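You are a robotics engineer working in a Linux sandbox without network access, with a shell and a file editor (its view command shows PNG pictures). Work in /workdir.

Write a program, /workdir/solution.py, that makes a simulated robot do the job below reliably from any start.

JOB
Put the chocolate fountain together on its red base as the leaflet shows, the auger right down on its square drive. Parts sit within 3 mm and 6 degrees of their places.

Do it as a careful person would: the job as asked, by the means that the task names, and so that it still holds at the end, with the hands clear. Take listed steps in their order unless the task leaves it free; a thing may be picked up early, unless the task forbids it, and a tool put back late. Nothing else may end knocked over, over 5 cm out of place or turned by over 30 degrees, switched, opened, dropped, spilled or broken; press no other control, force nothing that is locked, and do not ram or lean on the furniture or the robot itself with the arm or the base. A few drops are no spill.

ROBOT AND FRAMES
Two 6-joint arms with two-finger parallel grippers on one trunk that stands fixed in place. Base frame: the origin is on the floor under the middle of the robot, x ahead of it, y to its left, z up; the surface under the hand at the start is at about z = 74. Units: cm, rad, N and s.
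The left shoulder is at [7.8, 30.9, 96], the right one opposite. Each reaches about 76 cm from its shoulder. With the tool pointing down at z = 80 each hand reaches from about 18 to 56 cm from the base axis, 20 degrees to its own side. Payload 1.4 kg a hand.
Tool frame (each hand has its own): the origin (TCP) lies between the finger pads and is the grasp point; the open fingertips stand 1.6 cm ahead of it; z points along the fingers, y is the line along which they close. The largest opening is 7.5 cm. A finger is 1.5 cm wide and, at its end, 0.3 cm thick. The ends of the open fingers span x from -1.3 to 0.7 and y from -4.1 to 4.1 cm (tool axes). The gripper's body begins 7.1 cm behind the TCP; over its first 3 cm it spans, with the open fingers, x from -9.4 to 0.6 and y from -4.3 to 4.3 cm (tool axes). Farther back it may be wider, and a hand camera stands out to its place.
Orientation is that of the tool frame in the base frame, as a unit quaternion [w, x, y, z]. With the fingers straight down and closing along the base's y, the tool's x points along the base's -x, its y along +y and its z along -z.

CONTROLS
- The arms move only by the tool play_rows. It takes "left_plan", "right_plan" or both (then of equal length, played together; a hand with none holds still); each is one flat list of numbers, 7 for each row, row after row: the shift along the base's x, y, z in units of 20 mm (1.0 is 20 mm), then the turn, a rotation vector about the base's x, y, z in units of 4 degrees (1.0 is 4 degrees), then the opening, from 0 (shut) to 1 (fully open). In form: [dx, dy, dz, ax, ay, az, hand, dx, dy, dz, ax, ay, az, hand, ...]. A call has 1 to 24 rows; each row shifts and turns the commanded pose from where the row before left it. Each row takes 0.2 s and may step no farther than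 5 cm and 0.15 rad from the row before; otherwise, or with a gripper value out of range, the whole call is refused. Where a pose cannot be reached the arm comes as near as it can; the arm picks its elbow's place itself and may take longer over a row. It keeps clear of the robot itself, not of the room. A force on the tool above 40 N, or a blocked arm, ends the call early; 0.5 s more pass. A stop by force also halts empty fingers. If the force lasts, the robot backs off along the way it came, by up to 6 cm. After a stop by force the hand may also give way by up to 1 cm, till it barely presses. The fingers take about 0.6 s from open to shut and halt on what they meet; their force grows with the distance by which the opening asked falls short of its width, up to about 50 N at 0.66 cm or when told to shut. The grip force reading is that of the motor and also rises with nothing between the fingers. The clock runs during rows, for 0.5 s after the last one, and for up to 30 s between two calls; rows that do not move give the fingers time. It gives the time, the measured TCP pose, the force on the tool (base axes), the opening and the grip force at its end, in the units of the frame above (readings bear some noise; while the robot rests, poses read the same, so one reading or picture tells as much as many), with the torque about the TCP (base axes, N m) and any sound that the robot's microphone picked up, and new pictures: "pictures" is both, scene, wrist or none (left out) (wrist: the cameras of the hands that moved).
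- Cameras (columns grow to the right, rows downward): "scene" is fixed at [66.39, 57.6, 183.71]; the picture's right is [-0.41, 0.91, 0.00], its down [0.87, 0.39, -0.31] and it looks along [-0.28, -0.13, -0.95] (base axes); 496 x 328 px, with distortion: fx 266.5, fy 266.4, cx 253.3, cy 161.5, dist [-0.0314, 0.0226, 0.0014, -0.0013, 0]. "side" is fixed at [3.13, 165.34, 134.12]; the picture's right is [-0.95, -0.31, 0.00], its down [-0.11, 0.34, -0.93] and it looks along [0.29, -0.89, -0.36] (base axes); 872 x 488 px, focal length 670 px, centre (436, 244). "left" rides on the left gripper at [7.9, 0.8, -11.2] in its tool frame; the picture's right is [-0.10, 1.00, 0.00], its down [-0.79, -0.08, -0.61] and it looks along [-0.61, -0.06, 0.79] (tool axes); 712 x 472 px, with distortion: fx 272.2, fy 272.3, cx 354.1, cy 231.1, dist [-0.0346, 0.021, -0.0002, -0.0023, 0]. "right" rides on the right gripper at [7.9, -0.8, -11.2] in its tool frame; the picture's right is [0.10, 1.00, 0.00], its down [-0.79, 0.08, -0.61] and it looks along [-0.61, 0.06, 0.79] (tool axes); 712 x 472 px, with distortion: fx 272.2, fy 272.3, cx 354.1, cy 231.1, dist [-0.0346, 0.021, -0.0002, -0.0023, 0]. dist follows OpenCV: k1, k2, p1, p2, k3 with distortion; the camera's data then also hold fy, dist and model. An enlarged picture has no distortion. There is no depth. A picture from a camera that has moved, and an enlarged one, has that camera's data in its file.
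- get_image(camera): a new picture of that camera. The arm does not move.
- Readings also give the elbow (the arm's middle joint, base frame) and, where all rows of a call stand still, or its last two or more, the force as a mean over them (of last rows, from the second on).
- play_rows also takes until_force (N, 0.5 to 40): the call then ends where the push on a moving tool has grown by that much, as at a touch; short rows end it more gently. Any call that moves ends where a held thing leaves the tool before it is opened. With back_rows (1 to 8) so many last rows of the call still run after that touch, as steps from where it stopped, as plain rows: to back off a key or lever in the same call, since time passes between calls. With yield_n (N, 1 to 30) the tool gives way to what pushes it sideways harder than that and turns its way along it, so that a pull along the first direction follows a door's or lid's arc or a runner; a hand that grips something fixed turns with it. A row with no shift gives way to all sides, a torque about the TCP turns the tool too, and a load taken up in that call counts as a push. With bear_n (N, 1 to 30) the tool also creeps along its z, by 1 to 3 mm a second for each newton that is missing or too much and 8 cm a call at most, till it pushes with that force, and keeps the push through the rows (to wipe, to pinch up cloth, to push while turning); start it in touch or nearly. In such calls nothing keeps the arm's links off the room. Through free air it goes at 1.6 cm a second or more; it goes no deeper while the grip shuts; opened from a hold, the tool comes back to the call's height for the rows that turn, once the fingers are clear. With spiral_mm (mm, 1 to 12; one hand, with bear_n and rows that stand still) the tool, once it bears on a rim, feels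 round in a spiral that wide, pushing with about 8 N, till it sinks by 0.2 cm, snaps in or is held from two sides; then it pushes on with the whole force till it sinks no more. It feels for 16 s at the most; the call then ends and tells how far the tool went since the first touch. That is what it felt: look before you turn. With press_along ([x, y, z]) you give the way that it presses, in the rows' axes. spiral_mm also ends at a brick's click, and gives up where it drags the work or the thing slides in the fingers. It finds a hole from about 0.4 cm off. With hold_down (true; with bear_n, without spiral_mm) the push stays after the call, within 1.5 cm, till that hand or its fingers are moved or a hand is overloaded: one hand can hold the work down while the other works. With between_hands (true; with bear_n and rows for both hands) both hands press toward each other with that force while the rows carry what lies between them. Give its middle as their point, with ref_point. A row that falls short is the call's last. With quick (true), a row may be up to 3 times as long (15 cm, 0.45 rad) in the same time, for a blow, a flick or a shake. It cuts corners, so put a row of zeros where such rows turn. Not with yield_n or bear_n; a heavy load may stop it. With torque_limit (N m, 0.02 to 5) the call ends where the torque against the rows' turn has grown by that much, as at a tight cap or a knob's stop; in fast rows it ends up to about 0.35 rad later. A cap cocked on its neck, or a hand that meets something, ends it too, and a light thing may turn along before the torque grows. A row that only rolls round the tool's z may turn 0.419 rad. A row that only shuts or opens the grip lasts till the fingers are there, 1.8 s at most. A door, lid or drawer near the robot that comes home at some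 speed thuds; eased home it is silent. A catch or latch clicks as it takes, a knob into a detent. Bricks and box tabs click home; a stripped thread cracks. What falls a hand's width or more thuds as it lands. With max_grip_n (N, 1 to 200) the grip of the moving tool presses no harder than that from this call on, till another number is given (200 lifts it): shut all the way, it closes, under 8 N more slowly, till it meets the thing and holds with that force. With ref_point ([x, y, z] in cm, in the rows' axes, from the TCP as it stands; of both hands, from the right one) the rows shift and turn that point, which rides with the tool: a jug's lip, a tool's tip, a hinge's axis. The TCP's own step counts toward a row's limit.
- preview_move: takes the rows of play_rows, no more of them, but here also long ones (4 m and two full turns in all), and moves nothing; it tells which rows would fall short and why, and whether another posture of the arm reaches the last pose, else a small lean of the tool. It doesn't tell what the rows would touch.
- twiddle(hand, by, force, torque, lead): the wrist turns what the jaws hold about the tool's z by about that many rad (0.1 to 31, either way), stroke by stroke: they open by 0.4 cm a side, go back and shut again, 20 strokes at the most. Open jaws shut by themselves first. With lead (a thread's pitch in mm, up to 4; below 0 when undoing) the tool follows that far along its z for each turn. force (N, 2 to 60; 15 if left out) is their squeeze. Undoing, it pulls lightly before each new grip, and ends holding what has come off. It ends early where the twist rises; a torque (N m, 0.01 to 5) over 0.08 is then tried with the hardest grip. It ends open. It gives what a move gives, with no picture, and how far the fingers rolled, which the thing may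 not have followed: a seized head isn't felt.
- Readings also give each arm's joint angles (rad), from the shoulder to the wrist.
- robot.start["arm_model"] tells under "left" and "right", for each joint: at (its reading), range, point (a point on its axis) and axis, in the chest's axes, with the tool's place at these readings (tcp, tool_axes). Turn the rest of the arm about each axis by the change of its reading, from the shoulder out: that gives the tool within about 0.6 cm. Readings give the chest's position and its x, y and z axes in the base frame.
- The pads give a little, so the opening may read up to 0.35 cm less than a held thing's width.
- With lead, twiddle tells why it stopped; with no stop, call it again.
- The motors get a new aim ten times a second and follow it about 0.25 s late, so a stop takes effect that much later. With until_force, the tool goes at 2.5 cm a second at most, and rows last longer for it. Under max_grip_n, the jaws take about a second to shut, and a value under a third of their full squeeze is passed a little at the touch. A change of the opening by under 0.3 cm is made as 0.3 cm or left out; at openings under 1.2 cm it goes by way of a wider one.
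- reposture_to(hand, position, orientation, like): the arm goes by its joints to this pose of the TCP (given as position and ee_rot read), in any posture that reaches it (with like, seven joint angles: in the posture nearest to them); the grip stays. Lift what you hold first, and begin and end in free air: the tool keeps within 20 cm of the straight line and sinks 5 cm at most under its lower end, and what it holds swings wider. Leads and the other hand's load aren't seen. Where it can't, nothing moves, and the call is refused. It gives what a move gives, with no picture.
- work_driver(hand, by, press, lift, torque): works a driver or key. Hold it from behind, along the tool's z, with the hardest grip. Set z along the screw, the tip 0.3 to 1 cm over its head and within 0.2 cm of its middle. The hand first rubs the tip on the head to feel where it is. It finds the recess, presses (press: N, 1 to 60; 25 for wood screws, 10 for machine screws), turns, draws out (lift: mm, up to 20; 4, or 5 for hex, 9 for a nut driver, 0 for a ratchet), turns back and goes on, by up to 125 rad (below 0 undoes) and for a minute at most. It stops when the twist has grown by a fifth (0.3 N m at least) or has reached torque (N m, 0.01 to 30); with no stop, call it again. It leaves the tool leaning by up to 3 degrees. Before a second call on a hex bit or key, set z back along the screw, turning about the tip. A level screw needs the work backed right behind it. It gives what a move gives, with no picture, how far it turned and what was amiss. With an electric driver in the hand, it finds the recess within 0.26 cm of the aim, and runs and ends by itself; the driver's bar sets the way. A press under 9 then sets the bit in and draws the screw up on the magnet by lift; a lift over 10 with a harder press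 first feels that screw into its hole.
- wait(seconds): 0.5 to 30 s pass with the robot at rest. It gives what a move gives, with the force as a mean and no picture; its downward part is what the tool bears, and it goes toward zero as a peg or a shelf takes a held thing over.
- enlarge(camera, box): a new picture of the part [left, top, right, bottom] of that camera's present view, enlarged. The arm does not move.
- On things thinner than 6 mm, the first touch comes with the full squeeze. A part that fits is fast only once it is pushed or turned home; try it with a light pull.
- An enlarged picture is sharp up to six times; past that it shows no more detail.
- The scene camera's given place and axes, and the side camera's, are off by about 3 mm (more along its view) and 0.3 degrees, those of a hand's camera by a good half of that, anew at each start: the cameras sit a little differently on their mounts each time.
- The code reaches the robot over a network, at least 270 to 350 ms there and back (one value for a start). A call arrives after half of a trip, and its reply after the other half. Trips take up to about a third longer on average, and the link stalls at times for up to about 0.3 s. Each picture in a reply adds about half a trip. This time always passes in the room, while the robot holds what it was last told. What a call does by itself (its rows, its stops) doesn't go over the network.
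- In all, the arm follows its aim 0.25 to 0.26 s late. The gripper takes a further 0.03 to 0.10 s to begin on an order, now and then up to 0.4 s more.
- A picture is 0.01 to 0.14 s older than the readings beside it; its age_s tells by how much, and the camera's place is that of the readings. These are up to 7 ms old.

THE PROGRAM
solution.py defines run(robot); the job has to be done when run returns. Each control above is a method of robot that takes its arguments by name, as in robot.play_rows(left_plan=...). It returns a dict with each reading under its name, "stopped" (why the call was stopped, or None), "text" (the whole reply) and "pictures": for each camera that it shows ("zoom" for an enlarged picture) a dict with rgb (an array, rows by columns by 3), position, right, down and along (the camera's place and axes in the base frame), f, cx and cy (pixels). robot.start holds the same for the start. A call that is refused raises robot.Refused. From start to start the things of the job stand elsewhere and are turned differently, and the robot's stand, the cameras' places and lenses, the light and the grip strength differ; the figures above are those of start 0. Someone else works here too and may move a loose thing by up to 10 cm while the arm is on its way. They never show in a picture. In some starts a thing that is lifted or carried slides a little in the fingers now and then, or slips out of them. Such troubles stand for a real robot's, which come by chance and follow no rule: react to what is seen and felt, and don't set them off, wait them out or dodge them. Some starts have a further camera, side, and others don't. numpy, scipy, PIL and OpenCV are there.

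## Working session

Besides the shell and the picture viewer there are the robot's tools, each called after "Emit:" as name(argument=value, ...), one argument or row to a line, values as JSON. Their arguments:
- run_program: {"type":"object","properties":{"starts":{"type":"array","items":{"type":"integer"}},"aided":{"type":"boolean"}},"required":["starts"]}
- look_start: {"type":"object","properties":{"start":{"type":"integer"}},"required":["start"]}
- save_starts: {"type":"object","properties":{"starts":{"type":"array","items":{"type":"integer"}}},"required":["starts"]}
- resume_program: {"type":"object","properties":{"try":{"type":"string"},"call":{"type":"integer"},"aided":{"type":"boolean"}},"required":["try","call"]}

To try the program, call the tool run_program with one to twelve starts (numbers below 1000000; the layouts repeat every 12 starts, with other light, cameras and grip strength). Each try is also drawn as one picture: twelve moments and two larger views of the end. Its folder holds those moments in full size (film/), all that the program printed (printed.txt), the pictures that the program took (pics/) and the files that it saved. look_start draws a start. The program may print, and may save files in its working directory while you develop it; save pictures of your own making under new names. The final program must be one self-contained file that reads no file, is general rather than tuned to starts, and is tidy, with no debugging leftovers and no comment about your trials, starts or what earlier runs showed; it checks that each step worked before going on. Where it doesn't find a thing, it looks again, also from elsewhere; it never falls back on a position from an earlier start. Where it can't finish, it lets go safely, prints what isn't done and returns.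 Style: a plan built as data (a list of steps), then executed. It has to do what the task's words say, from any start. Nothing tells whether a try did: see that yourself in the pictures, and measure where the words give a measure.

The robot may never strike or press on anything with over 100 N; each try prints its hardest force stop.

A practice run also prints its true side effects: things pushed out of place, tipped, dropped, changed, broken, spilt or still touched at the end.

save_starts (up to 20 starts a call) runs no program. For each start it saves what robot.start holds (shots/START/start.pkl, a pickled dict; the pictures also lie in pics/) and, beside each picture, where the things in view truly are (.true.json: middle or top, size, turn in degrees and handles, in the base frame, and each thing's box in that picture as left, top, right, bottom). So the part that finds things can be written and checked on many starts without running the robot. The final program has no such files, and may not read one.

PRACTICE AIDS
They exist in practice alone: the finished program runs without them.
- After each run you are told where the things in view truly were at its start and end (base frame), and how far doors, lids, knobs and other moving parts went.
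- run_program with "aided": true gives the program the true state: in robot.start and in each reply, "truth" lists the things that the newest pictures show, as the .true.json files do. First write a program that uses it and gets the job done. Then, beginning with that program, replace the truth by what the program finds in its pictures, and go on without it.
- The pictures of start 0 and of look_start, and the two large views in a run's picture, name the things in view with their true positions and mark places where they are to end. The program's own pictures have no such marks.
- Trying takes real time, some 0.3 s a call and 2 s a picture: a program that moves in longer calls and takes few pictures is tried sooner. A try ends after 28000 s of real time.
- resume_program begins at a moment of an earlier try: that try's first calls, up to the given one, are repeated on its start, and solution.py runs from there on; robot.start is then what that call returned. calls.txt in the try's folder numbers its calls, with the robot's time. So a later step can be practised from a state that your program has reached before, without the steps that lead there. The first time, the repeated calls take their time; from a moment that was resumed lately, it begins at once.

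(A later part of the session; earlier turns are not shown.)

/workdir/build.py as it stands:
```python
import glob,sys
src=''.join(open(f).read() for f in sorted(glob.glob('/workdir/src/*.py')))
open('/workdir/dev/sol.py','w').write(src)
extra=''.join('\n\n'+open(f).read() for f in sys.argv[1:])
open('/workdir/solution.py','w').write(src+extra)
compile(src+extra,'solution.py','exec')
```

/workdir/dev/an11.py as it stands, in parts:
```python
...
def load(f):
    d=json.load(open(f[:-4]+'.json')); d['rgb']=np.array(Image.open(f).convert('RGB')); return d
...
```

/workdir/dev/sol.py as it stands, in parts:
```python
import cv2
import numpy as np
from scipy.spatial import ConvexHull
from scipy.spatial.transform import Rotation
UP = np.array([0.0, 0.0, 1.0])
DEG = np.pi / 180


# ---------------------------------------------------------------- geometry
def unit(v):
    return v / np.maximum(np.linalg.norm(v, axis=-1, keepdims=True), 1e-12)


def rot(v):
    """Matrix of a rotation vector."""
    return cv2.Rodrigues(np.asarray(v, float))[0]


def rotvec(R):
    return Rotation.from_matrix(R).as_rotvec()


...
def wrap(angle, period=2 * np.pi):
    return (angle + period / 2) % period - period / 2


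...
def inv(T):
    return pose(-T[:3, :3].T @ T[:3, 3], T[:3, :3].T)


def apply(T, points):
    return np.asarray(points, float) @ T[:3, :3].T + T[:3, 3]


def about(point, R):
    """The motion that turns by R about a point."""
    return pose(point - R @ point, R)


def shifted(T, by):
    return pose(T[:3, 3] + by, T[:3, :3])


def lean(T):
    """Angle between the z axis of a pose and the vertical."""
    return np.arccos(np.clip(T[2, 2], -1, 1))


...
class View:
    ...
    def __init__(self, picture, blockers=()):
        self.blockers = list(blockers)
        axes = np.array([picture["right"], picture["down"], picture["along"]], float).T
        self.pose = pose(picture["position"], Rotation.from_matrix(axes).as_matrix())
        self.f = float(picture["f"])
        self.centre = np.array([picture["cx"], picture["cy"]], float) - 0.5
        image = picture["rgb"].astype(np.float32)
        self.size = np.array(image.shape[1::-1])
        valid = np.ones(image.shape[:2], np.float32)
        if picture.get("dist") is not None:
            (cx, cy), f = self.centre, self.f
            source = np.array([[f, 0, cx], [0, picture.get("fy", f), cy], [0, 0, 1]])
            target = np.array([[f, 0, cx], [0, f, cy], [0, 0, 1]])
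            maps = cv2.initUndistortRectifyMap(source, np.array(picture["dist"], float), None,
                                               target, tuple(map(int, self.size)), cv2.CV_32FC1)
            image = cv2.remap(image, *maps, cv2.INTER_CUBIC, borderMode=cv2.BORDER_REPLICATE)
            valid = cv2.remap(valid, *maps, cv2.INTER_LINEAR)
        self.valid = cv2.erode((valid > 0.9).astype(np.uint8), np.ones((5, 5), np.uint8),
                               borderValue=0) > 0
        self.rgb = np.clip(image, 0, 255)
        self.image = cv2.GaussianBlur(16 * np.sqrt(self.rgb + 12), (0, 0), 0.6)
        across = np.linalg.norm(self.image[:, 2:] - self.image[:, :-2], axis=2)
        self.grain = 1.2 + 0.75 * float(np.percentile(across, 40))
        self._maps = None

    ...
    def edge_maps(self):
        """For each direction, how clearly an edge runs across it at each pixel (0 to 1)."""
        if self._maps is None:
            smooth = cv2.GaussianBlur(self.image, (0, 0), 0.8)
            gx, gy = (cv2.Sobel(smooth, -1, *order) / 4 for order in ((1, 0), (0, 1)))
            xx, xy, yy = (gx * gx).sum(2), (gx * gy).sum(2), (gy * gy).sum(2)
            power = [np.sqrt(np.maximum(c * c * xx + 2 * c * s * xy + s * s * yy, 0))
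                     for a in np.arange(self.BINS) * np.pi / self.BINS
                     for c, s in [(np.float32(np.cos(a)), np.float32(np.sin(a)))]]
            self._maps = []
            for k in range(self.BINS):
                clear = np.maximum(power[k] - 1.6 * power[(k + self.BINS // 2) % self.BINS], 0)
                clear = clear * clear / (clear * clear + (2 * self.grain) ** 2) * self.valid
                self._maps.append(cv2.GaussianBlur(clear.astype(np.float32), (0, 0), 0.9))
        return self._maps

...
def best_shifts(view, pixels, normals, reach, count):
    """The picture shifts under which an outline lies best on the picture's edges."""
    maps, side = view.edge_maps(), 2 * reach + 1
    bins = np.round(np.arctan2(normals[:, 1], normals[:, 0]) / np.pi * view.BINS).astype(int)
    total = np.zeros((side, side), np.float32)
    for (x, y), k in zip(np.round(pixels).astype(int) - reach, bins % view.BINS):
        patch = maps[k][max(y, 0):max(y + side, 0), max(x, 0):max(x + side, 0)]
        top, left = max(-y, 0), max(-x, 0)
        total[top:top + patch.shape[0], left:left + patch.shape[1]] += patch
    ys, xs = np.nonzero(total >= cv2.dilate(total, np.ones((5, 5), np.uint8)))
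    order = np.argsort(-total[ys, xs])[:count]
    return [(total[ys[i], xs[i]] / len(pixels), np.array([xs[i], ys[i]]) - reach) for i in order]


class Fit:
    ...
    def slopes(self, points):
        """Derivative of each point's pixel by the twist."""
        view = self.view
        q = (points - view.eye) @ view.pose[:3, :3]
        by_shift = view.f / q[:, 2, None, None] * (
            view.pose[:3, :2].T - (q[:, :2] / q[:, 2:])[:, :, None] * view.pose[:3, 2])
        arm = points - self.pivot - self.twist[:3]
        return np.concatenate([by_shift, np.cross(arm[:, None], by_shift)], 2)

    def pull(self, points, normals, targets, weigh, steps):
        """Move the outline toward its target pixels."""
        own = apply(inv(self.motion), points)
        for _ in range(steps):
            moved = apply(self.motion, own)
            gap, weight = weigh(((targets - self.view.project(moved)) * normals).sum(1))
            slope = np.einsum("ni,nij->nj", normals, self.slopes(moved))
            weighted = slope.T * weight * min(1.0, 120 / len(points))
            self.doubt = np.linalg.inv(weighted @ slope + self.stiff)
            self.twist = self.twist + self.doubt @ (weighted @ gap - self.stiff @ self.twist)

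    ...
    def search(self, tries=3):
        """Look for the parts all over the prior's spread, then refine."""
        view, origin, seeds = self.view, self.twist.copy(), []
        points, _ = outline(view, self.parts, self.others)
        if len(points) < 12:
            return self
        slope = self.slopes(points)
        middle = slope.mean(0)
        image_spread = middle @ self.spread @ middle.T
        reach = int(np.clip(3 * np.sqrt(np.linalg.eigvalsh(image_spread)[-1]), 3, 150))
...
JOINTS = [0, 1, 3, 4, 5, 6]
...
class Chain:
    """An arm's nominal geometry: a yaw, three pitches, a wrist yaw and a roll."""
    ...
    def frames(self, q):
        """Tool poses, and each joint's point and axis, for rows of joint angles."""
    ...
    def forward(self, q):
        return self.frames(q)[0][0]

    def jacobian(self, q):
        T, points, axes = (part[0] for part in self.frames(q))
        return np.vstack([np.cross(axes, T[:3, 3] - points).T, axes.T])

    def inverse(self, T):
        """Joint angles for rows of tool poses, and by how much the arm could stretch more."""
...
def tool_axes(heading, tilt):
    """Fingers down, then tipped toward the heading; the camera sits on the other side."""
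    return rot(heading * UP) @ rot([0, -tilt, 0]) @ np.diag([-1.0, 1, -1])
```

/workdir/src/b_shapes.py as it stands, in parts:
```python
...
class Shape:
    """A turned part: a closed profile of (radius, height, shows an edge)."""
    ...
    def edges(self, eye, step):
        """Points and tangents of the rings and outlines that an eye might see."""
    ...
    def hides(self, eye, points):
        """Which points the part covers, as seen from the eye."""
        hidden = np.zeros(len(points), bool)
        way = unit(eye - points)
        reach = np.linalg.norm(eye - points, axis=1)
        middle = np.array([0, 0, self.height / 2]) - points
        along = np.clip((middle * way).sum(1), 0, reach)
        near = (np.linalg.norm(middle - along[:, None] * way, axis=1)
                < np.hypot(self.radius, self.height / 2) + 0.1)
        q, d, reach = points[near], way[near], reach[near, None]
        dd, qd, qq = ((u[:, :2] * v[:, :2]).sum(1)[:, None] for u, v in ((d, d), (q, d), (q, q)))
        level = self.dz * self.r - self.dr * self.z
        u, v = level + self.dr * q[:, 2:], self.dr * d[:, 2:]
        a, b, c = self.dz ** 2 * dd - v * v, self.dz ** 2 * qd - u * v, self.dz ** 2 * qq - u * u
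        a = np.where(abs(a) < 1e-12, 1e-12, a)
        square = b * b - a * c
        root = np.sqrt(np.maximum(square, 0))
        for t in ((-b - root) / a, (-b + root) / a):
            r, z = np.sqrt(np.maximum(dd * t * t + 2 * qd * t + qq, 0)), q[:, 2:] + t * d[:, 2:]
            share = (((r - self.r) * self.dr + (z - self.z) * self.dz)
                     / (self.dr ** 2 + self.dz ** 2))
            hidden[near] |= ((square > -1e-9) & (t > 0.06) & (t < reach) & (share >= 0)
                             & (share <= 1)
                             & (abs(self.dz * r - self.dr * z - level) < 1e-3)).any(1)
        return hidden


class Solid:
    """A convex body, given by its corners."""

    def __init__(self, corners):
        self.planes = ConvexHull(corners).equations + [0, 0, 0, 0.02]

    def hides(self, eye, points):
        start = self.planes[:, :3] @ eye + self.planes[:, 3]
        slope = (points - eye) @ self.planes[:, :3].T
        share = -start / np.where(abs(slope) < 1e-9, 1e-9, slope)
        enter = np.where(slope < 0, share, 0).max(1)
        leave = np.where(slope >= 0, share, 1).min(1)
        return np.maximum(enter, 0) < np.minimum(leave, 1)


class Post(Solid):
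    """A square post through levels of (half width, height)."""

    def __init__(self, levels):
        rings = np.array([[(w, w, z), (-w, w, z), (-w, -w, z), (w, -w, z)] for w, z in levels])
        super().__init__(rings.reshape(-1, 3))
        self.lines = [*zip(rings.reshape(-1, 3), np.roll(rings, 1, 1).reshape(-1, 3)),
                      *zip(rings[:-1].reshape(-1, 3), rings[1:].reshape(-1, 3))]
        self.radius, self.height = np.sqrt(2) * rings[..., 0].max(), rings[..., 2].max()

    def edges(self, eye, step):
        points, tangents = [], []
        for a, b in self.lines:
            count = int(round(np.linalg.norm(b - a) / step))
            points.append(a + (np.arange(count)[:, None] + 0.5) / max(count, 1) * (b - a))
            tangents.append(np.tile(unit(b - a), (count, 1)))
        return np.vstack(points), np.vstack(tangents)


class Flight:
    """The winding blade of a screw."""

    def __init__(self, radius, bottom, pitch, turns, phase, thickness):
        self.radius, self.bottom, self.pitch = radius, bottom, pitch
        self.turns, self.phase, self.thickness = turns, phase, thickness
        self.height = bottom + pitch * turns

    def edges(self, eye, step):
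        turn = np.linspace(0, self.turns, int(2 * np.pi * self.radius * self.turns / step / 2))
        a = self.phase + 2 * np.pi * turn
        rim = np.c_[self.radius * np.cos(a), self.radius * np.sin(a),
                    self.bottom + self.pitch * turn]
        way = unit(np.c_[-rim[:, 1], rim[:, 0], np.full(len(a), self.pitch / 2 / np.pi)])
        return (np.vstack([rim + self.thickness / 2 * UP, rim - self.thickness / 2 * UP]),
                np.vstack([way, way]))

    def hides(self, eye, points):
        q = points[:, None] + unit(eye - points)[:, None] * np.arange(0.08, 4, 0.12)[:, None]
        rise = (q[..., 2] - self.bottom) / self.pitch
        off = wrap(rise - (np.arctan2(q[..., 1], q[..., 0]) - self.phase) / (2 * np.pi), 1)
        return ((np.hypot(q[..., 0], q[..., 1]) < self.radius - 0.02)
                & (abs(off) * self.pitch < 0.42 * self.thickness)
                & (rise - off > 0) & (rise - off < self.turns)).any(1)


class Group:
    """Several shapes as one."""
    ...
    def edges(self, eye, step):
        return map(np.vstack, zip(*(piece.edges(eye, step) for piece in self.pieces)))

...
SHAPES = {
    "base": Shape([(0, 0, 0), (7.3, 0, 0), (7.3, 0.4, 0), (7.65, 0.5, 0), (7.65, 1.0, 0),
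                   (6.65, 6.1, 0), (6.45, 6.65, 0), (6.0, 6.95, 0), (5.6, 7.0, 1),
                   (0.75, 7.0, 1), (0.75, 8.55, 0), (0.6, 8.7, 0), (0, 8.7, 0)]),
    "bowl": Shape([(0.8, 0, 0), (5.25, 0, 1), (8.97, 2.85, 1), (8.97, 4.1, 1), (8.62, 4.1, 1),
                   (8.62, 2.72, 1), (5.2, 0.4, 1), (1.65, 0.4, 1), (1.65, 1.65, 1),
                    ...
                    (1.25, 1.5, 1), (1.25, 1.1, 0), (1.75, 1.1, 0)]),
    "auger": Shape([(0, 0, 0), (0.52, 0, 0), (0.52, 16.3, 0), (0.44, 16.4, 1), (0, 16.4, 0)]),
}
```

```bash
cd /workdir && python3 - <<'EOF'
s=open('src/a_geometry.py').read()
s=s.replace('''import cv2
import numpy as np
from scipy.spatial import''','''from collections import namedtuple

import cv2
import numpy as np
from scipy.spatial import''')
s=s.replace('''DEG = np.pi / 180
''','''DEG = np.pi / 180
TABLE = 74.0
''')
s=s.replace('''def lean(T):''','''def spun(angles):
    """Turns about the z axis, as poses."""
    return np.array([pose(R=rot(angle * UP)) for angle in np.atleast_1d(angles)])


def twisted(twist, point):
    """The motion of a twist (a shift and a rotation vector) about a point."""
    return shifted(about(point, rot(twist[3:])), twist[:3])


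def lever(point, pivot):
    """The matrix that restates a twist about a point as one about a pivot."""
    L = np.eye(6)
    L[:3, 3:] = np.cross(np.eye(3), pivot - point).T
    return L


def spread(shift=0.0, turn=0.0):
    """The covariance of a twist, from standard deviations in cm and degrees."""
    return np.diag(np.r_[np.broadcast_to(shift, 3), np.broadcast_to(turn, 3) * DEG] ** 2)


def lean(T):''')
s=s.replace('''def shifted(T, by):
    return pose(T[:3, 3] + by, T[:3, :3])
''','''def shifted(T, by):
    T = np.array(T)
    T[..., :3, 3] += by
    return T
''')
open('src/a_geometry.py','w').write(s)

s=open('src/b_shapes.py').read()
s=s.replace('''        return hidden


class Solid''','''        return hidden

    def distance(self, points):
        r = np.hypot(points[:, :1], points[:, 1:2]) - self.r
        z = points[:, 2:] - self.z
        share = np.clip((r * self.dr + z * self.dz) / (self.dr ** 2 + self.dz ** 2), 0, 1)
        return np.hypot(r - share * self.dr, z - share * self.dz).min(1)


class Solid''')
s=s.replace('''        return np.maximum(enter, 0) < np.minimum(leave, 1)
''','''        return np.maximum(enter, 0) < np.minimum(leave, 1)

    def distance(self, points):
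        return (points @ self.planes[:, :3].T + self.planes[:, 3]).max(1)
''')
s=s.replace('''    """A square post through levels of (half width, height)."""

    def __init__(self, levels):
        rings = np.array([[(w, w, z), (-w, w, z), (-w, -w, z), (w, -w, z)] for w, z in levels])
''','''    """A post with four sides, through levels of (half length, half width, height)."""

    def __init__(self, levels):
        rings = np.array([[(x, y, z), (-x, y, z), (-x, -y, z), (x, -y, z)] for x, y, z in levels])
''')
s=s.replace("self.radius, self.height = np.sqrt(2) * rings[..., 0].max(), rings[..., 2].max()","self.radius, self.height = np.hypot(*rings[0, 0, :2]), rings[-1, 0, 2]")
s=s.replace('''    def __init__(self, radius, bottom, pitch, turns, phase, thickness):
        self.radius, self.bottom, self.pitch = radius, bottom, pitch
        self.turns, self.phase, self.thickness = turns, phase, thickness
''','''    def __init__(self, radius, bottom, pitch, turns, thickness):
        self.radius, self.bottom, self.pitch = radius, bottom, pitch
        self.turns, self.thickness = turns, thickness
''').replace("a = self.phase + 2 * np.pi * turn","a = 2 * np.pi * turn").replace("(np.arctan2(q[..., 1], q[..., 0]) - self.phase) / (2 * np.pi)","np.arctan2(q[..., 1], q[..., 0]) / (2 * np.pi)")
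s=s.replace("return map(np.vstack, zip(*(piece.edges(eye, step) for piece in self.pieces)))","return [np.vstack(both) for both in zip(*(p.edges(eye, step) for p in self.pieces))]")
a=s.index('    "auger": Shape(')
s=s[:a]+'''    "auger": Group(Post([(0.8, 0.8, 0), (0.8, 0.8, 1.45)]),
                   Shape([(0, 1.45, 0), (1.0, 1.45, 1), (1.0, 1.75, 1), (0.52, 1.75, 0),
                          (0.52, 16.3, 0), (0.44, 16.4, 1), (0, 16.4, 0)]),
                   Flight(1.2, 2.4, 2.1, 5, 0.2)),
    "drive": Post([(0.45, 0.45, 0), (0.45, 0.45, 1.0), (0.15, 0.15, 1.5)]),
    "board": Post([(10, 3.5, 0), (10, 3.5, 1.0)]),
}

# The room that each thing takes up; the base's includes its knob, wherever that points.
BULK = {
    **SHAPES,
    "base": Shape([(0, 0, 0), (7.7, 0, 0), (9.2, 2, 0), (9.2, 4.6, 0), (6.2, 7, 0), (0.75, 7, 0),
                   (0.75, 8.7, 0), (0, 8.7, 0)]),
    "auger": Shape([(0, 0, 0), (1.2, 0, 0), (1.2, 13, 0), (0.52, 13, 0), (0.52, 16.4, 0),
                    (0, 16.4, 0)]),
    "board": Post([(10, 3.5, 0), (10, 3.5, 1.0), (7, 1.8, 2.6)]),
}
'''
open('src/b_shapes.py','w').write(s)
EOF
cat > src/c_vision.py <<'EOF'


# ------------------------------------------------------------------ vision

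def gripper_solids(width):
    """The pieces of a gripper that block its camera's view, in the tool's frame."""
    half = width / 2
    corners = [(0.8, 0.45, 1.75), (-0.9, 0.45, 1.75), (0.8, 2.65, -5.9), (-6.5, 2.65, -5.9)]
    fingers = [Solid([(x, side * (half + y), z) for x, thick, z in corners for y in (-0.08, thick)])
               for side in (-1, 1)]
    body = Solid([(x, y, z) for x in (-9.4, 0.8) for y in (-5, 5) for z in (-20, -5.85)])
    rail = Solid([(x, y, z) for x in (-9.4, 0.8) for y in (-half - 2.7, half + 2.7)
                  for z in (-7.5, -5.85)])
    return fingers + [body, rail]


def camera_pose(picture):
    axes = np.array([picture["right"], picture["down"], picture["along"]], float).T
    return pose(picture["position"], Rotation.from_matrix(axes).as_matrix())


class View:
    """A picture without distortion, with the camera's pose and what rides in front of it."""

    BINS = 8

    def __init__(self, picture):
        self.pose, self.riders = camera_pose(picture), []
        self.f = float(picture["f"])
        self.centre = np.array([picture["cx"], picture["cy"]], float) - 0.5
        image = picture["rgb"].astype(np.float32)
        self.size = np.array(image.shape[1::-1])
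        valid = np.ones(image.shape[:2], np.float32)
        if picture.get("dist") is not None:
            (cx, cy), f = self.centre, self.f
            source = np.array([[f, 0, cx], [0, picture.get("fy", f), cy], [0, 0, 1]])
            target = np.array([[f, 0, cx], [0, f, cy], [0, 0, 1]])
            maps = cv2.initUndistortRectifyMap(source, np.array(picture["dist"], float), None,
                                               target, tuple(map(int, self.size)), cv2.CV_32FC1)
            image = cv2.remap(image, *maps, cv2.INTER_CUBIC, borderMode=cv2.BORDER_REPLICATE)
            valid = cv2.remap(valid, *maps, cv2.INTER_LINEAR)
        self.valid = cv2.erode((valid > 0.9).astype(np.uint8), np.ones((5, 5), np.uint8),
                               borderValue=0) > 0
        self.image = cv2.GaussianBlur(16 * np.sqrt(np.clip(image, 0, 255) + 12), (0, 0), 0.6)
        across = np.linalg.norm(self.image[:, 2:] - self.image[:, :-2], axis=2)
        self.grain = 1.2 + 0.75 * float(np.percentile(across, 40))

    @property
    def eye(self):
        return self.pose[:3, 3]

    def project(self, points):
        q = (np.asarray(points, float) - self.eye) @ self.pose[:3, :3]
        return self.centre + self.f * q[..., :2] / np.maximum(q[..., 2:], 1e-3)

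    def shows(self, pixels):
        at = np.round(np.clip(pixels, 0, self.size - 1)).astype(int)
        return self.valid[at[..., 1], at[..., 0]]

    def bins(self, normals):
        angles = np.arctan2(normals[:, 1], normals[:, 0])
        return np.round(angles / np.pi * self.BINS).astype(int) % self.BINS

    @cached_property
    def edge_maps(self):
        """For each direction, how clearly an edge runs across it at each pixel (0 to 1)."""
        smooth = cv2.GaussianBlur(self.image, (0, 0), 0.8)
        gx, gy = (cv2.Sobel(smooth, -1, *order) / 4 for order in ((1, 0), (0, 1)))
        xx, xy, yy = (gx * gx).sum(2), (gx * gy).sum(2), (gy * gy).sum(2)
        angles = (np.arange(self.BINS) * np.pi / self.BINS).astype(np.float32)
        power = [np.sqrt(np.maximum(c * c * xx + 2 * c * s * xy + s * s * yy, 0))
                 for c, s in zip(np.cos(angles), np.sin(angles))]
        maps = []
        for k in range(self.BINS):
            clear = np.maximum(power[k] - 1.6 * power[(k + self.BINS // 2) % self.BINS], 0)
            clear = clear * clear / (clear * clear + (2 * self.grain) ** 2) * self.valid
            maps.append(cv2.GaussianBlur(clear.astype(np.float32), (0, 0), 0.9))
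        return np.array(maps)

    @cached_property
    def loose_maps(self):
        """The same, forgiving a pixel's error."""
        return np.array([cv2.dilate(plane, np.ones((3, 3), np.uint8)) for plane in self.edge_maps])

    def find_edges(self, pixels, normals, reach):
        """Offsets and weights of the edges along each normal."""
        steps = np.arange(-reach - 1.5, reach + 1.6, 0.5)
        tangents = normals[:, ::-1] * [1, -1]
        line = pixels[:, None] + steps[None, :, None] * normals[:, None]
        profile = sum(cv2.remap(self.image, (line + k * tangents[:, None]).astype(np.float32),
                                None, cv2.INTER_LINEAR, borderMode=cv2.BORDER_REPLICATE)
                      for k in (-1.3, 0, 1.3)) / 3
        slope = np.linalg.norm(profile[:, 3:] - profile[:, :-3], axis=2)
        left, mid, right = slope[:, :-2], slope[:, 1:-1], slope[:, 2:]
        peak = (mid > left) & (mid >= right)
        offsets = (steps[1:-4] + 0.75
                   + 0.25 * (left - right) / np.minimum(left + right - 2 * mid, -1e-6) * peak)
        return offsets, peak * mid ** 3 / (mid ** 3 + (1.6 * self.grain) ** 3)


def outline(view, parts, others=(), most=600):
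    """Points and tangents of those edges of some placed parts that are in plain view."""
    points, tangents = [], []
    for shape, T in parts:
        eye = apply(inv(T), view.eye)
        distance = np.linalg.norm(eye - [0, 0, shape.height / 2])
        p, t = shape.edges(eye, max(0.04, 3 * distance / view.f))
        points.append(apply(T, p))
        tangents.append(t @ T[:3, :3].T)
    points, tangents = np.vstack(points), np.vstack(tangents)
    keep = np.flatnonzero(view.shows(view.project(points))
                          & ((points - view.eye) @ view.pose[:3, 2] > 1))
    keep = keep[::1 + len(keep) // (2 * most)]
    for shape, T in [*parts, *others, *((s, view.pose @ T) for s, T in view.riders)]:
        if len(keep):
            back = inv(T)
            keep = keep[~shape.hides(apply(back, view.eye), apply(back, points[keep]))]
    return points[keep], tangents[keep]


def in_picture(view, points, tangents):
    """Pixels and normals of an outline."""
    pixels = view.project(points)
    return pixels, unit(view.project(points + 0.01 * tangents) - pixels)[:, ::-1] * [1, -1]


def best_shifts(view, pixels, normals, reach, count):
    """The picture shifts under which an outline lies best on the picture's edges."""
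    side = 2 * reach + 1
    total = np.zeros((side, side), np.float32)
    for (x, y), k in zip(np.round(pixels).astype(int) - reach, view.bins(normals)):
        patch = view.edge_maps[k, max(y, 0):max(y + side, 0), max(x, 0):max(x + side, 0)]
        top, left = max(-y, 0), max(-x, 0)
        total[top:top + patch.shape[0], left:left + patch.shape[1]] += patch
    ys, xs = np.nonzero(total >= cv2.dilate(total, np.ones((5, 5), np.uint8)))
    order = np.argsort(-total[ys, xs])[:count]
    return [(total[ys[i], xs[i]] / len(pixels), np.array([xs[i], ys[i]]) - reach) for i in order]


class Fit:
    """The rigid motion that lays the edges of some placed parts on a picture's edges.

    The motion is a twist about the first part's origin, and the prior is its covariance.
    Support is the share of the outline that the picture bears out.
    """

    FEWEST = 15

    def __init__(self, view, parts, prior, others=()):
        self.view, self.start, self.others = view, list(parts), list(others)
        self.pivot = self.start[0][1][:3, 3]
        self.prior = self.doubt = prior + 1e-10 * np.eye(6)
        self.stiffness = np.linalg.inv(self.prior)
        self.twist, self.support, self.count = np.zeros(6), 0.0, 0

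    @property
    def motion(self):
        return twisted(self.twist, self.pivot)

    @property
    def parts(self):
        motion = self.motion
        return [(shape, motion @ T) for shape, T in self.start]

    @property
    def pose(self):
        return self.motion @ self.start[0][1]

    @property
    def merit(self):
        surprise = self.twist @ self.stiffness @ self.twist
        return self.support * min(1, self.count / 40) - 0.003 * surprise

    def slopes(self, points):
        """Derivative of each point's pixel by the twist."""
        view = self.view
        q = (points - view.eye) @ view.pose[:3, :3]
        by_shift = view.f / q[:, 2, None, None] * (
            view.pose[:3, :2].T - (q[:, :2] / q[:, 2:])[:, :, None] * view.pose[:3, 2])
        arm = points - self.pivot - self.twist[:3]
        return np.concatenate([by_shift, np.cross(arm[:, None], by_shift)], 2)

    def pull(self, points, normals, pixels, weigh):
        """Move the outline toward the edges that weigh() chooses beside some pixels."""
        own = apply(inv(self.motion), points)
        for _ in range(4):
            moved = apply(self.motion, own)
            gap, weight = weigh(((pixels - self.view.project(moved)) * normals).sum(1))
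            slope = np.einsum("ni,nij->nj", normals, self.slopes(moved))
            weighted = slope.T * weight * min(1.0, 120 / len(points))
            self.doubt = np.linalg.inv(weighted @ slope + self.stiffness)
            self.twist = self.twist + self.doubt @ (weighted @ gap - self.stiffness @ self.twist)

    def refine(self, widths=(2.5, 1.6, 1.0, 0.7)):
        for width in widths:
            points, tangents = outline(self.view, self.parts, self.others)
            self.count, self.support = len(points), 0.0
            if self.count < self.FEWEST:
                break
            pixels, normals = in_picture(self.view, points, tangents)
            offsets, strength = self.view.find_edges(pixels, normals, np.ceil(2.5 * width))

            def weigh(moved):
                gaps = offsets + moved[:, None]
                liking = strength * np.exp(-0.5 * (gaps / width) ** 2)
                best = np.arange(len(gaps)), liking.argmax(1)
                self.support = float(liking[best].mean())
                return gaps[best], liking[best] / width ** 2

            self.pull(points, normals, pixels, weigh)
        return self

    def search(self, tries=3):
        """Look for the parts all over the prior's spread, then refine."""
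        view, seeds = self.view, []
        points, _ = outline(view, self.parts, self.others, most=150)
        if len(points) < self.FEWEST:
            return self
        slope = self.slopes(points)
        middle = slope.mean(0)
        scatter = middle @ self.prior @ middle.T
        reach = int(np.clip(3 * np.sqrt(np.linalg.eigvalsh(scatter)[-1]), 3, 150))
        gain = self.prior @ middle.T @ np.linalg.inv(scatter + 1e-6 * np.eye(2))
        values, vectors = np.linalg.eigh(self.prior - gain @ middle @ self.prior)
        root = vectors * np.sqrt(np.maximum(values, 0))
        _, blur, ways = np.linalg.svd(slope.reshape(-1, 6) @ root / np.sqrt(len(points)),
                                      full_matrices=False)
        ranges = [np.linspace(-2, 2, 2 * int(min(most, b / 1.2)) + 1) * (b >= 1.2)
                  for b, most in zip(blur, (4, 2))]
        for a, b in product(*ranges):
            self.twist = root @ (a * ways[0] + b * ways[1])
            points, tangents = outline(view, self.parts, self.others, most=150)
            if len(points) >= self.FEWEST:
                pixels, normals = in_picture(view, points, tangents)
                seeds += [(score, self.twist, points, normals, pixels + shift)
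                          for score, shift in best_shifts(view, pixels, normals, reach, 2)]
        self.twist = np.zeros(6)
        best = copy(self).refine()
        for _, twist, *outlined in sorted(seeds, key=lambda seed: -seed[0])[:tries]:
            trial = copy(self)
            trial.twist = twist
            trial.pull(*outlined, lambda gap: (gap, np.full(len(gap), 0.2)))
            best = max(best, trial.refine(), key=lambda fit: fit.merit)
        return best


def scan(view, parts, centre, reach):
    """Slide some parts over the table near a point: (score, shift) of each patch's best place."""
    distance = np.linalg.norm(view.eye - [*centre[:2], TABLE])
    patches = int(np.ceil(2 * reach / (0.12 * distance)))
    half = reach / patches
    ticks = np.linspace(-half, half, int(2 * half * view.f / (3 * distance)) + 2)
    offsets = np.array([(x, y, 0) for x in ticks for y in ticks])
    found = []
    for middle in product(np.linspace(half - reach, reach - half, patches), repeat=2):
        shift = np.r_[centre[:2] + middle - parts[0][1][:2, 3], 0]
        points, tangents = outline(view, [(s, shifted(T, shift)) for s, T in parts], most=70)
        if len(points) >= Fit.FEWEST:
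            bins = view.bins(in_picture(view, points, tangents)[1])
            at = np.clip(view.project(points + offsets[:, None]) + 0.5, 0, view.size - 1).astype(int)
            scores = view.loose_maps[bins, at[..., 1], at[..., 0]].sum(1) / (len(points) + 5)
            found.append((scores.max(), shift + offsets[scores.argmax()]))
    return found
EOF
python3 - <<'EOF'
s=open('/workdir/src/a_geometry.py').read()
s=s.replace('''from collections import namedtuple
''','''from collections import namedtuple
from copy import copy
from functools import cached_property
from itertools import product
''')
open('/workdir/src/a_geometry.py','w').write(s)
EOF
cat > src/e_arm.py <<'EOF'


# ------------------------------------------------------------------ one arm

class Setback(Exception):
    """A step did not work and has to be looked at again."""


def hand_balls(width):
    """Balls (x, y, z, radius) that stand for a hand, in the tool's frame."""
    finger = [(0.38, 0.15, 1.28, 0.32), (-0.45, 0.15, 1.28, 0.32), (0.3, 0.3, 0.3, 0.4),
              (-0.9, 0.3, 0.3, 0.4), (0.1, 0.5, -1, 0.6), (-1.4, 0.5, -1, 0.6),
              (-0.1, 0.8, -2.5, 0.8), (-2.2, 0.8, -2.5, 0.8),
              *((x, 1.1, -4.3, 1.1) for x in (-0.4, -2.2, -4)),
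              *((x, 1.2, -6.5, 1.3) for x in (-0.6, -3, -5.5, -8))]
    return np.array([*((x, side * (width / 2 + y), z, r) for x, y, z, r in finger for side in (-1, 1)),
                     *((x, y, -8.2, 1.15) for x in np.linspace(-8.4, -0.4, 7) for y in (-1, 1)),
                     *((x, y, -8.4, 1.5) for x in (-8, -4.4, -0.8) for y in (-3.2, 3.2)),
                     (-8, 0, -10.5, 2.2), (-4.4, 0, -10.8, 3.3), (-4.4, 0, -13.8, 3.2),
                     (0.5, 0, -12.2, 1.2), (3, 0, -12.2, 1.2), (5.5, 0, -12.2, 1.4),
                     (8.7, 0, -12.1, 1.75)])


class Arm:
    """One arm: its readings, what the pictures have shown of its errors, and its moves.

    The errors are a twist of its stand, each joint's zero and backlash, a twist of the hand
    and a further one that drifts as the arm moves.
    """

    STAND, ZERO, LASH, HAND, DRIFT = (slice(6 * i, 6 * i + 6) for i in range(5))
    ERRORS = 30
    WIDEST = 7.5

    def __init__(self, robot, side):
        self.robot, self.side, self.chain = robot, side, Chain(robot.start, side)
        self.errors = np.zeros(self.ERRORS)
        self.errors[self.LASH] = np.array([0.1, 0.1, 0.03, 0.03, 0.06, 0.03]) * DEG
        self.friction = np.array([4.0, 15, 13, 12, 11, 9]) / 1000
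        self.sag, self.slack = np.zeros(6), np.zeros(6)
        self.q, self.width = self.reading(robot.start)
        self.aim, self.opening, self.travel = self.q, self.WIDEST, 0.0
        self.mount = inv(self.chain.forward(self.q)) @ camera_pose(robot.start["pictures"][side])
        self.load, self.hold = None, None

    def reading(self, reply):
        """The joint angles, made finer with the tool's pose, and the fingers' gap."""
        w, *xyz = reply[self.side + "_ee_rot"]
        q = np.array(reply[self.side + "_joint angles"], float)[JOINTS]
        T, scale = self.chain.forward(q), np.array([1, 1, 1, 20, 20, 20])
        miss = np.r_[reply[self.side + "_position"] - T[:3, 3],
                     rotvec(Rotation.from_quat([*xyz, w]).as_matrix() @ T[:3, :3].T)] * scale
        J = self.chain.jacobian(q) * scale[:, None]
        return q + np.linalg.solve(J.T @ J + 30 * np.eye(6), J.T @ miss), reply[self.side + "_width"]

    def first_doubt(self):
        """Covariance of the errors: turns of some degrees that shift the tool but little."""
        doubt = np.zeros((self.ERRORS, self.ERRORS))
        for part, block in ((self.STAND, spread(1.5, 1.5)),
                            (self.ZERO, np.eye(6) * (2.5 * DEG) ** 2),
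                            (self.LASH, np.eye(6) * (0.06 * DEG) ** 2),
                            (self.HAND, spread(0.25, 0.4)), (self.DRIFT, DRIFT)):
            doubt[part, part] = block
        H = self.slopes(self.tool[:3, 3])[:3]
        return doubt - doubt @ H.T @ np.linalg.solve(H @ doubt @ H.T + 0.8 * np.eye(3), H @ doubt)

    def ends(self):
        return (twisted(self.errors[self.STAND], self.chain.hub),
                twisted(self.errors[self.HAND] + self.errors[self.DRIFT], np.zeros(3)))

    @property
    def angles(self):
        """The joint angles less the backlash."""
        return self.q - self.errors[self.LASH] * self.slack

    @property
    def tool(self):
        """Where the tool truly is."""
        stand, hand = self.ends()
        return stand @ self.chain.forward(self.angles + self.errors[self.ZERO]) @ hand

    def slopes(self, pivot):
        """How the tool's true pose, as a twist about a pivot, changes with the errors."""
        tool = self.tool
        to_pivot = lever(tool[:3, 3], pivot)
        joints = to_pivot @ self.chain.jacobian(self.angles + self.errors[self.ZERO])
        hand = to_pivot @ np.kron(np.eye(2), tool[:3, :3])
        return np.hstack([lever(self.chain.hub, pivot), joints, -joints * self.slack, hand, hand])

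    def solve(self, tools):
        """Joint angles for true tool poses, and how much farther the arm could stretch."""
        stand, hand = self.ends()
        q, stretch = self.chain.inverse(inv(stand) @ tools @ inv(hand))
        return q - self.errors[self.ZERO], stretch

    def balls(self, tools, width):
        """Centres and radii of the balls that stand for the hand and the arm at some poses."""
        hand = hand_balls(width)
        _, points, axes = self.chain.frames(self.solve(tools)[0] + self.errors[self.ZERO])
        elbow, pitch, wrist = points[:, 2], points[:, 3], points[:, 4]
        links = [wrist, wrist + 6.5 * axes[:, 4] * self.chain.signs[4],
                 *(pitch + share * (elbow - pitch) for share in (0, 0.2, 0.4, 0.6, 0.8, 1))]
        return (np.concatenate([hand[:, :3] @ tools[:, :3, :3].mT + tools[:, None, :3, 3],
                                apply(self.ends()[0], np.stack(links, 1))], 1),
                np.r_[hand[:, 3], np.full(len(links), 4.3)])

    def line(self, start, goal, pace, turn=0.1):
        """Tool poses from one to another, round the shoulder, slow at both ends."""
        hub, places, tilts = self.chain.hub, [], []
        for T in (start, goal):
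            x, y, z = T[:3, 3] - hub
            bearing, heading = np.arctan2(y, x), np.arctan2(-T[0, 1], T[1, 1])
            places.append([bearing, np.hypot(x, y), z, bearing + wrap(heading - bearing)])
            tilts.append(rot(-heading * UP) @ T[:3, :3])
        first, change = np.array(places[0]), np.subtract(places[1], places[0])
        tip = rotvec(tilts[1] @ tilts[0].T)
        length = np.linalg.norm([change[0] * max(first[1], places[1][1]), *change[1:3]])
        count = int(np.ceil(max(length / pace, np.hypot(change[3], np.linalg.norm(tip)) / turn, 0.1)))
        steps = np.r_[0.4, 0.8, np.ones(count - 1), 0.7, 0.35] if count > 1 else np.ones(1)
        path = []
        for share in np.cumsum(steps) / steps.sum():
            bearing, radius, z, heading = first + share * change
            path.append(pose(hub + [radius * np.cos(bearing), radius * np.sin(bearing), z],
                             rot(heading * UP) @ rot(share * tip) @ tilts[0]))
        return np.array(path)

    def follow(self, path, learn=True):
        """Go through true tool poses, leading each joint by its friction and backlash."""
        at, aim, way, aims = self.angles, self.aim, np.zeros(6), []
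        for target in np.clip(self.solve(path)[0], *self.chain.limits):
            moves = abs(target - at) > LEAST_STEP
            way, at = np.where(moves, np.sign(target - at), way), np.where(moves, target, at)
            lead = self.sag + way * (self.friction + self.errors[self.LASH])
            aim = np.where(moves, target + lead, aim)
            aims.append(aim)
        self.play(aims)
        if learn:
            short = np.clip(at - self.angles, -0.012, 0.012) * abs(way)
            self.sag = self.sag + 0.45 * short
            self.friction = np.clip(self.friction + 0.2 * short * way, 0.002, 0.03)

    def play(self, aims):
        """Send rows that command the joints to each aim in turn."""
        last, rows = self.chain.forward(self.aim), []
        for T in self.chain.frames(np.array(aims))[0]:
            row = np.r_[(T[:3, 3] - last[:3, 3]) / 2, rotvec(T[:3, :3] @ last[:3, :3].T) / (4 * DEG)]
            count = 1 + int(max(np.linalg.norm(row[:3]) / 2.4, np.linalg.norm(row[3:]) / 2.1))
            rows += [[*(row / count), self.opening / self.WIDEST]] * count
            last = T
        self.aim = aims[-1]
        for chunk in np.array_split(np.array(rows), 1 + (len(rows) - 1) // 24):
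            reply = self.robot.play_rows(**{self.side + "_plan": chunk.ravel().tolist()})
            self.take(reply)
            if reply["stopped"]:
                self.aim = self.q
                raise Setback(f"the {self.side} arm was stopped: {reply['stopped']}")

    def take(self, reply):
        q, self.width = self.reading(reply)
        self.slack = np.clip(self.slack + (q - self.q) / (0.12 * DEG), -1, 1)
        self.travel += float(np.linalg.norm(q - self.q))
        self.q = q

    def move(self, goal, pace=2.5, learn=True):
        self.follow(self.line(self.tool, goal, pace), learn)

    def settle(self, goal, within, point=(0, 0, 0), pace=1.0, tries=4):
        """Move to a pose and correct till a point of the tool is within (sideways, up) of its place."""
        for _ in range(tries):
            miss = apply(goal, point) - apply(self.tool, point)
            askew = np.linalg.norm(rotvec(goal[:3, :3] @ self.tool[:3, :3].T))
            if np.hypot(*miss[:2]) < within[0] and abs(miss[2]) < within[1] and askew < 1.2 * DEG:
                break
            self.move(goal, pace)

    def open_to(self, width):
        self.opening = float(np.clip(width, 0, self.WIDEST))
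        self.play([self.aim])


DRIFT = spread(0.08, 0.12)
LEAST_STEP = np.array([0.7, 1.5, 1.5, 2, 2, 4]) / 1000
EOF
python3 build.py && cat > dev/util.py <<'EOF'
import sys,pickle,json,time,glob,os
sys.path.insert(0,'/workdir/dev')
from sol import *
from PIL import Image
np.set_printoptions(suppress=True,linewidth=200,precision=2)
NAMES={'fountain base':'base','fountain bowl':'bowl','fountain auger':'auger','fountain tower':'tower','large fountain tier':'large','middle fountain tier':'middle','small fountain tier':'small','fountain crown':'crown','peg board':'board'}
def true_things(lst):
    out={}
    for t in lst:
        n=NAMES.get(t['name'])
        if n and t['tilt']<3: out[n]=pose([*t['centre'][:2],t['foot_top_z'][0]],rot([0,0,t['yaw']*DEG]))@pose([0,0.4*(n=='base'),0])
    return out
def read_pose(r,side):
    q=r[side+'_ee_rot']; return pose(r[side+'_position'],Rotation.from_quat([q[1],q[2],q[3],q[0]]).as_matrix())
def rgb_of(view): return np.clip((view.image/16)**2-12,0,255).astype(np.uint8)
def draw(view,parts,im=None,col=(255,0,255),k=1,others=()):
    if im is None: im=cv2.resize(rgb_of(view),None,fx=k,fy=k,interpolation=cv2.INTER_CUBIC)
    if parts:
        p,_=outline(view,parts,others,most=3000)
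        for a in (view.project(p)+.5)*k-.5: cv2.circle(im,tuple((a*16).astype(int)),8,col,-1,cv2.LINE_AA,4)
    return im
def tile(ims,out,cols=2,scale=1):
    H=max(i.shape[0] for i in ims);W=max(i.shape[1] for i in ims);M=np.zeros((H*((len(ims)+cols-1)//cols),W*cols,3),np.uint8)
    for k,i in enumerate(ims): M[k//cols*H:k//cols*H+i.shape[0],k%cols*W:k%cols*W+i.shape[1]]=i
    if scale!=1: M=cv2.resize(M,None,fx=scale,fy=scale,interpolation=cv2.INTER_AREA)
    Image.fromarray(M).save(out)
def start_of(i):
    s=pickle.load(open(f'/workdir/shots/{i}/start.pkl','rb')); L={}
    for f in glob.glob(f'/workdir/shots/{i}/pics/*.true.json'):
        for t in json.load(open(f))['things']: L[t['name']]=t
    s['truth']=list(L.values()); return s
class Stub:
    def __init__(s,start): s.start=start
EOF
cd dev; cat > an12.py <<'EOF'
from util import *
st,LOG=pickle.load(open('/workdir/runs/010_start0/log.pkl','rb'))
print([t for t in start_of(8)['truth'] if 'tower' in t['name'] or 'board' in t['name']])
a=Arm(Stub(st),'left'); ims=[]
for k,(T,w) in enumerate([(pose([48,49.89,105.84],tool_axes(0,60*DEG)),7.5),(pose([48.16,50,104.6],tool_axes(0,60*DEG)@rot([0,0,np.pi/2])),7.5),(pose([48.13,50,104.6],tool_axes(0,60*DEG)@rot([0,0,np.pi/2])),0),(pose([47.87,49.87,105.08],tool_axes(0,60*DEG)),0)]):
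    v=View(LOG[2*k][1]['pictures']['zoom']); im=(255*(rgb_of(v)/255)**.6).astype(np.uint8)
    c,r=a.balls(T[None],w)
    for p,rr in zip(c[0],r): cv2.circle(im,tuple(v.project(p).astype(int)),int(v.f*rr/np.linalg.norm(p-v.eye)),(255,255,0),1,cv2.LINE_AA)
    ims.append(im)
tile(ims,'/workdir/pics/m1.png',2)
EOF
python3 an12.py
```

```text
[{'name': 'fountain tower', 'centre': [33.1, -24.3, 76.2], 'size': [4.8, 4.8, 15.4], 'yaw': 177.0, 'tilt': 94, 'foot_top_z': [72.8, 79.6], 'box': [55, 95, 159, 164]}, {'name': 'peg board', 'centre': [32.0, -4.9, 75.1], 'size': [20.0, 7.0, 2.3], 'yaw': -164.0, 'tilt': 0, 'foot_top_z': [74.0, 76.3], 'box': [160, 11, 298, 183]}]
```

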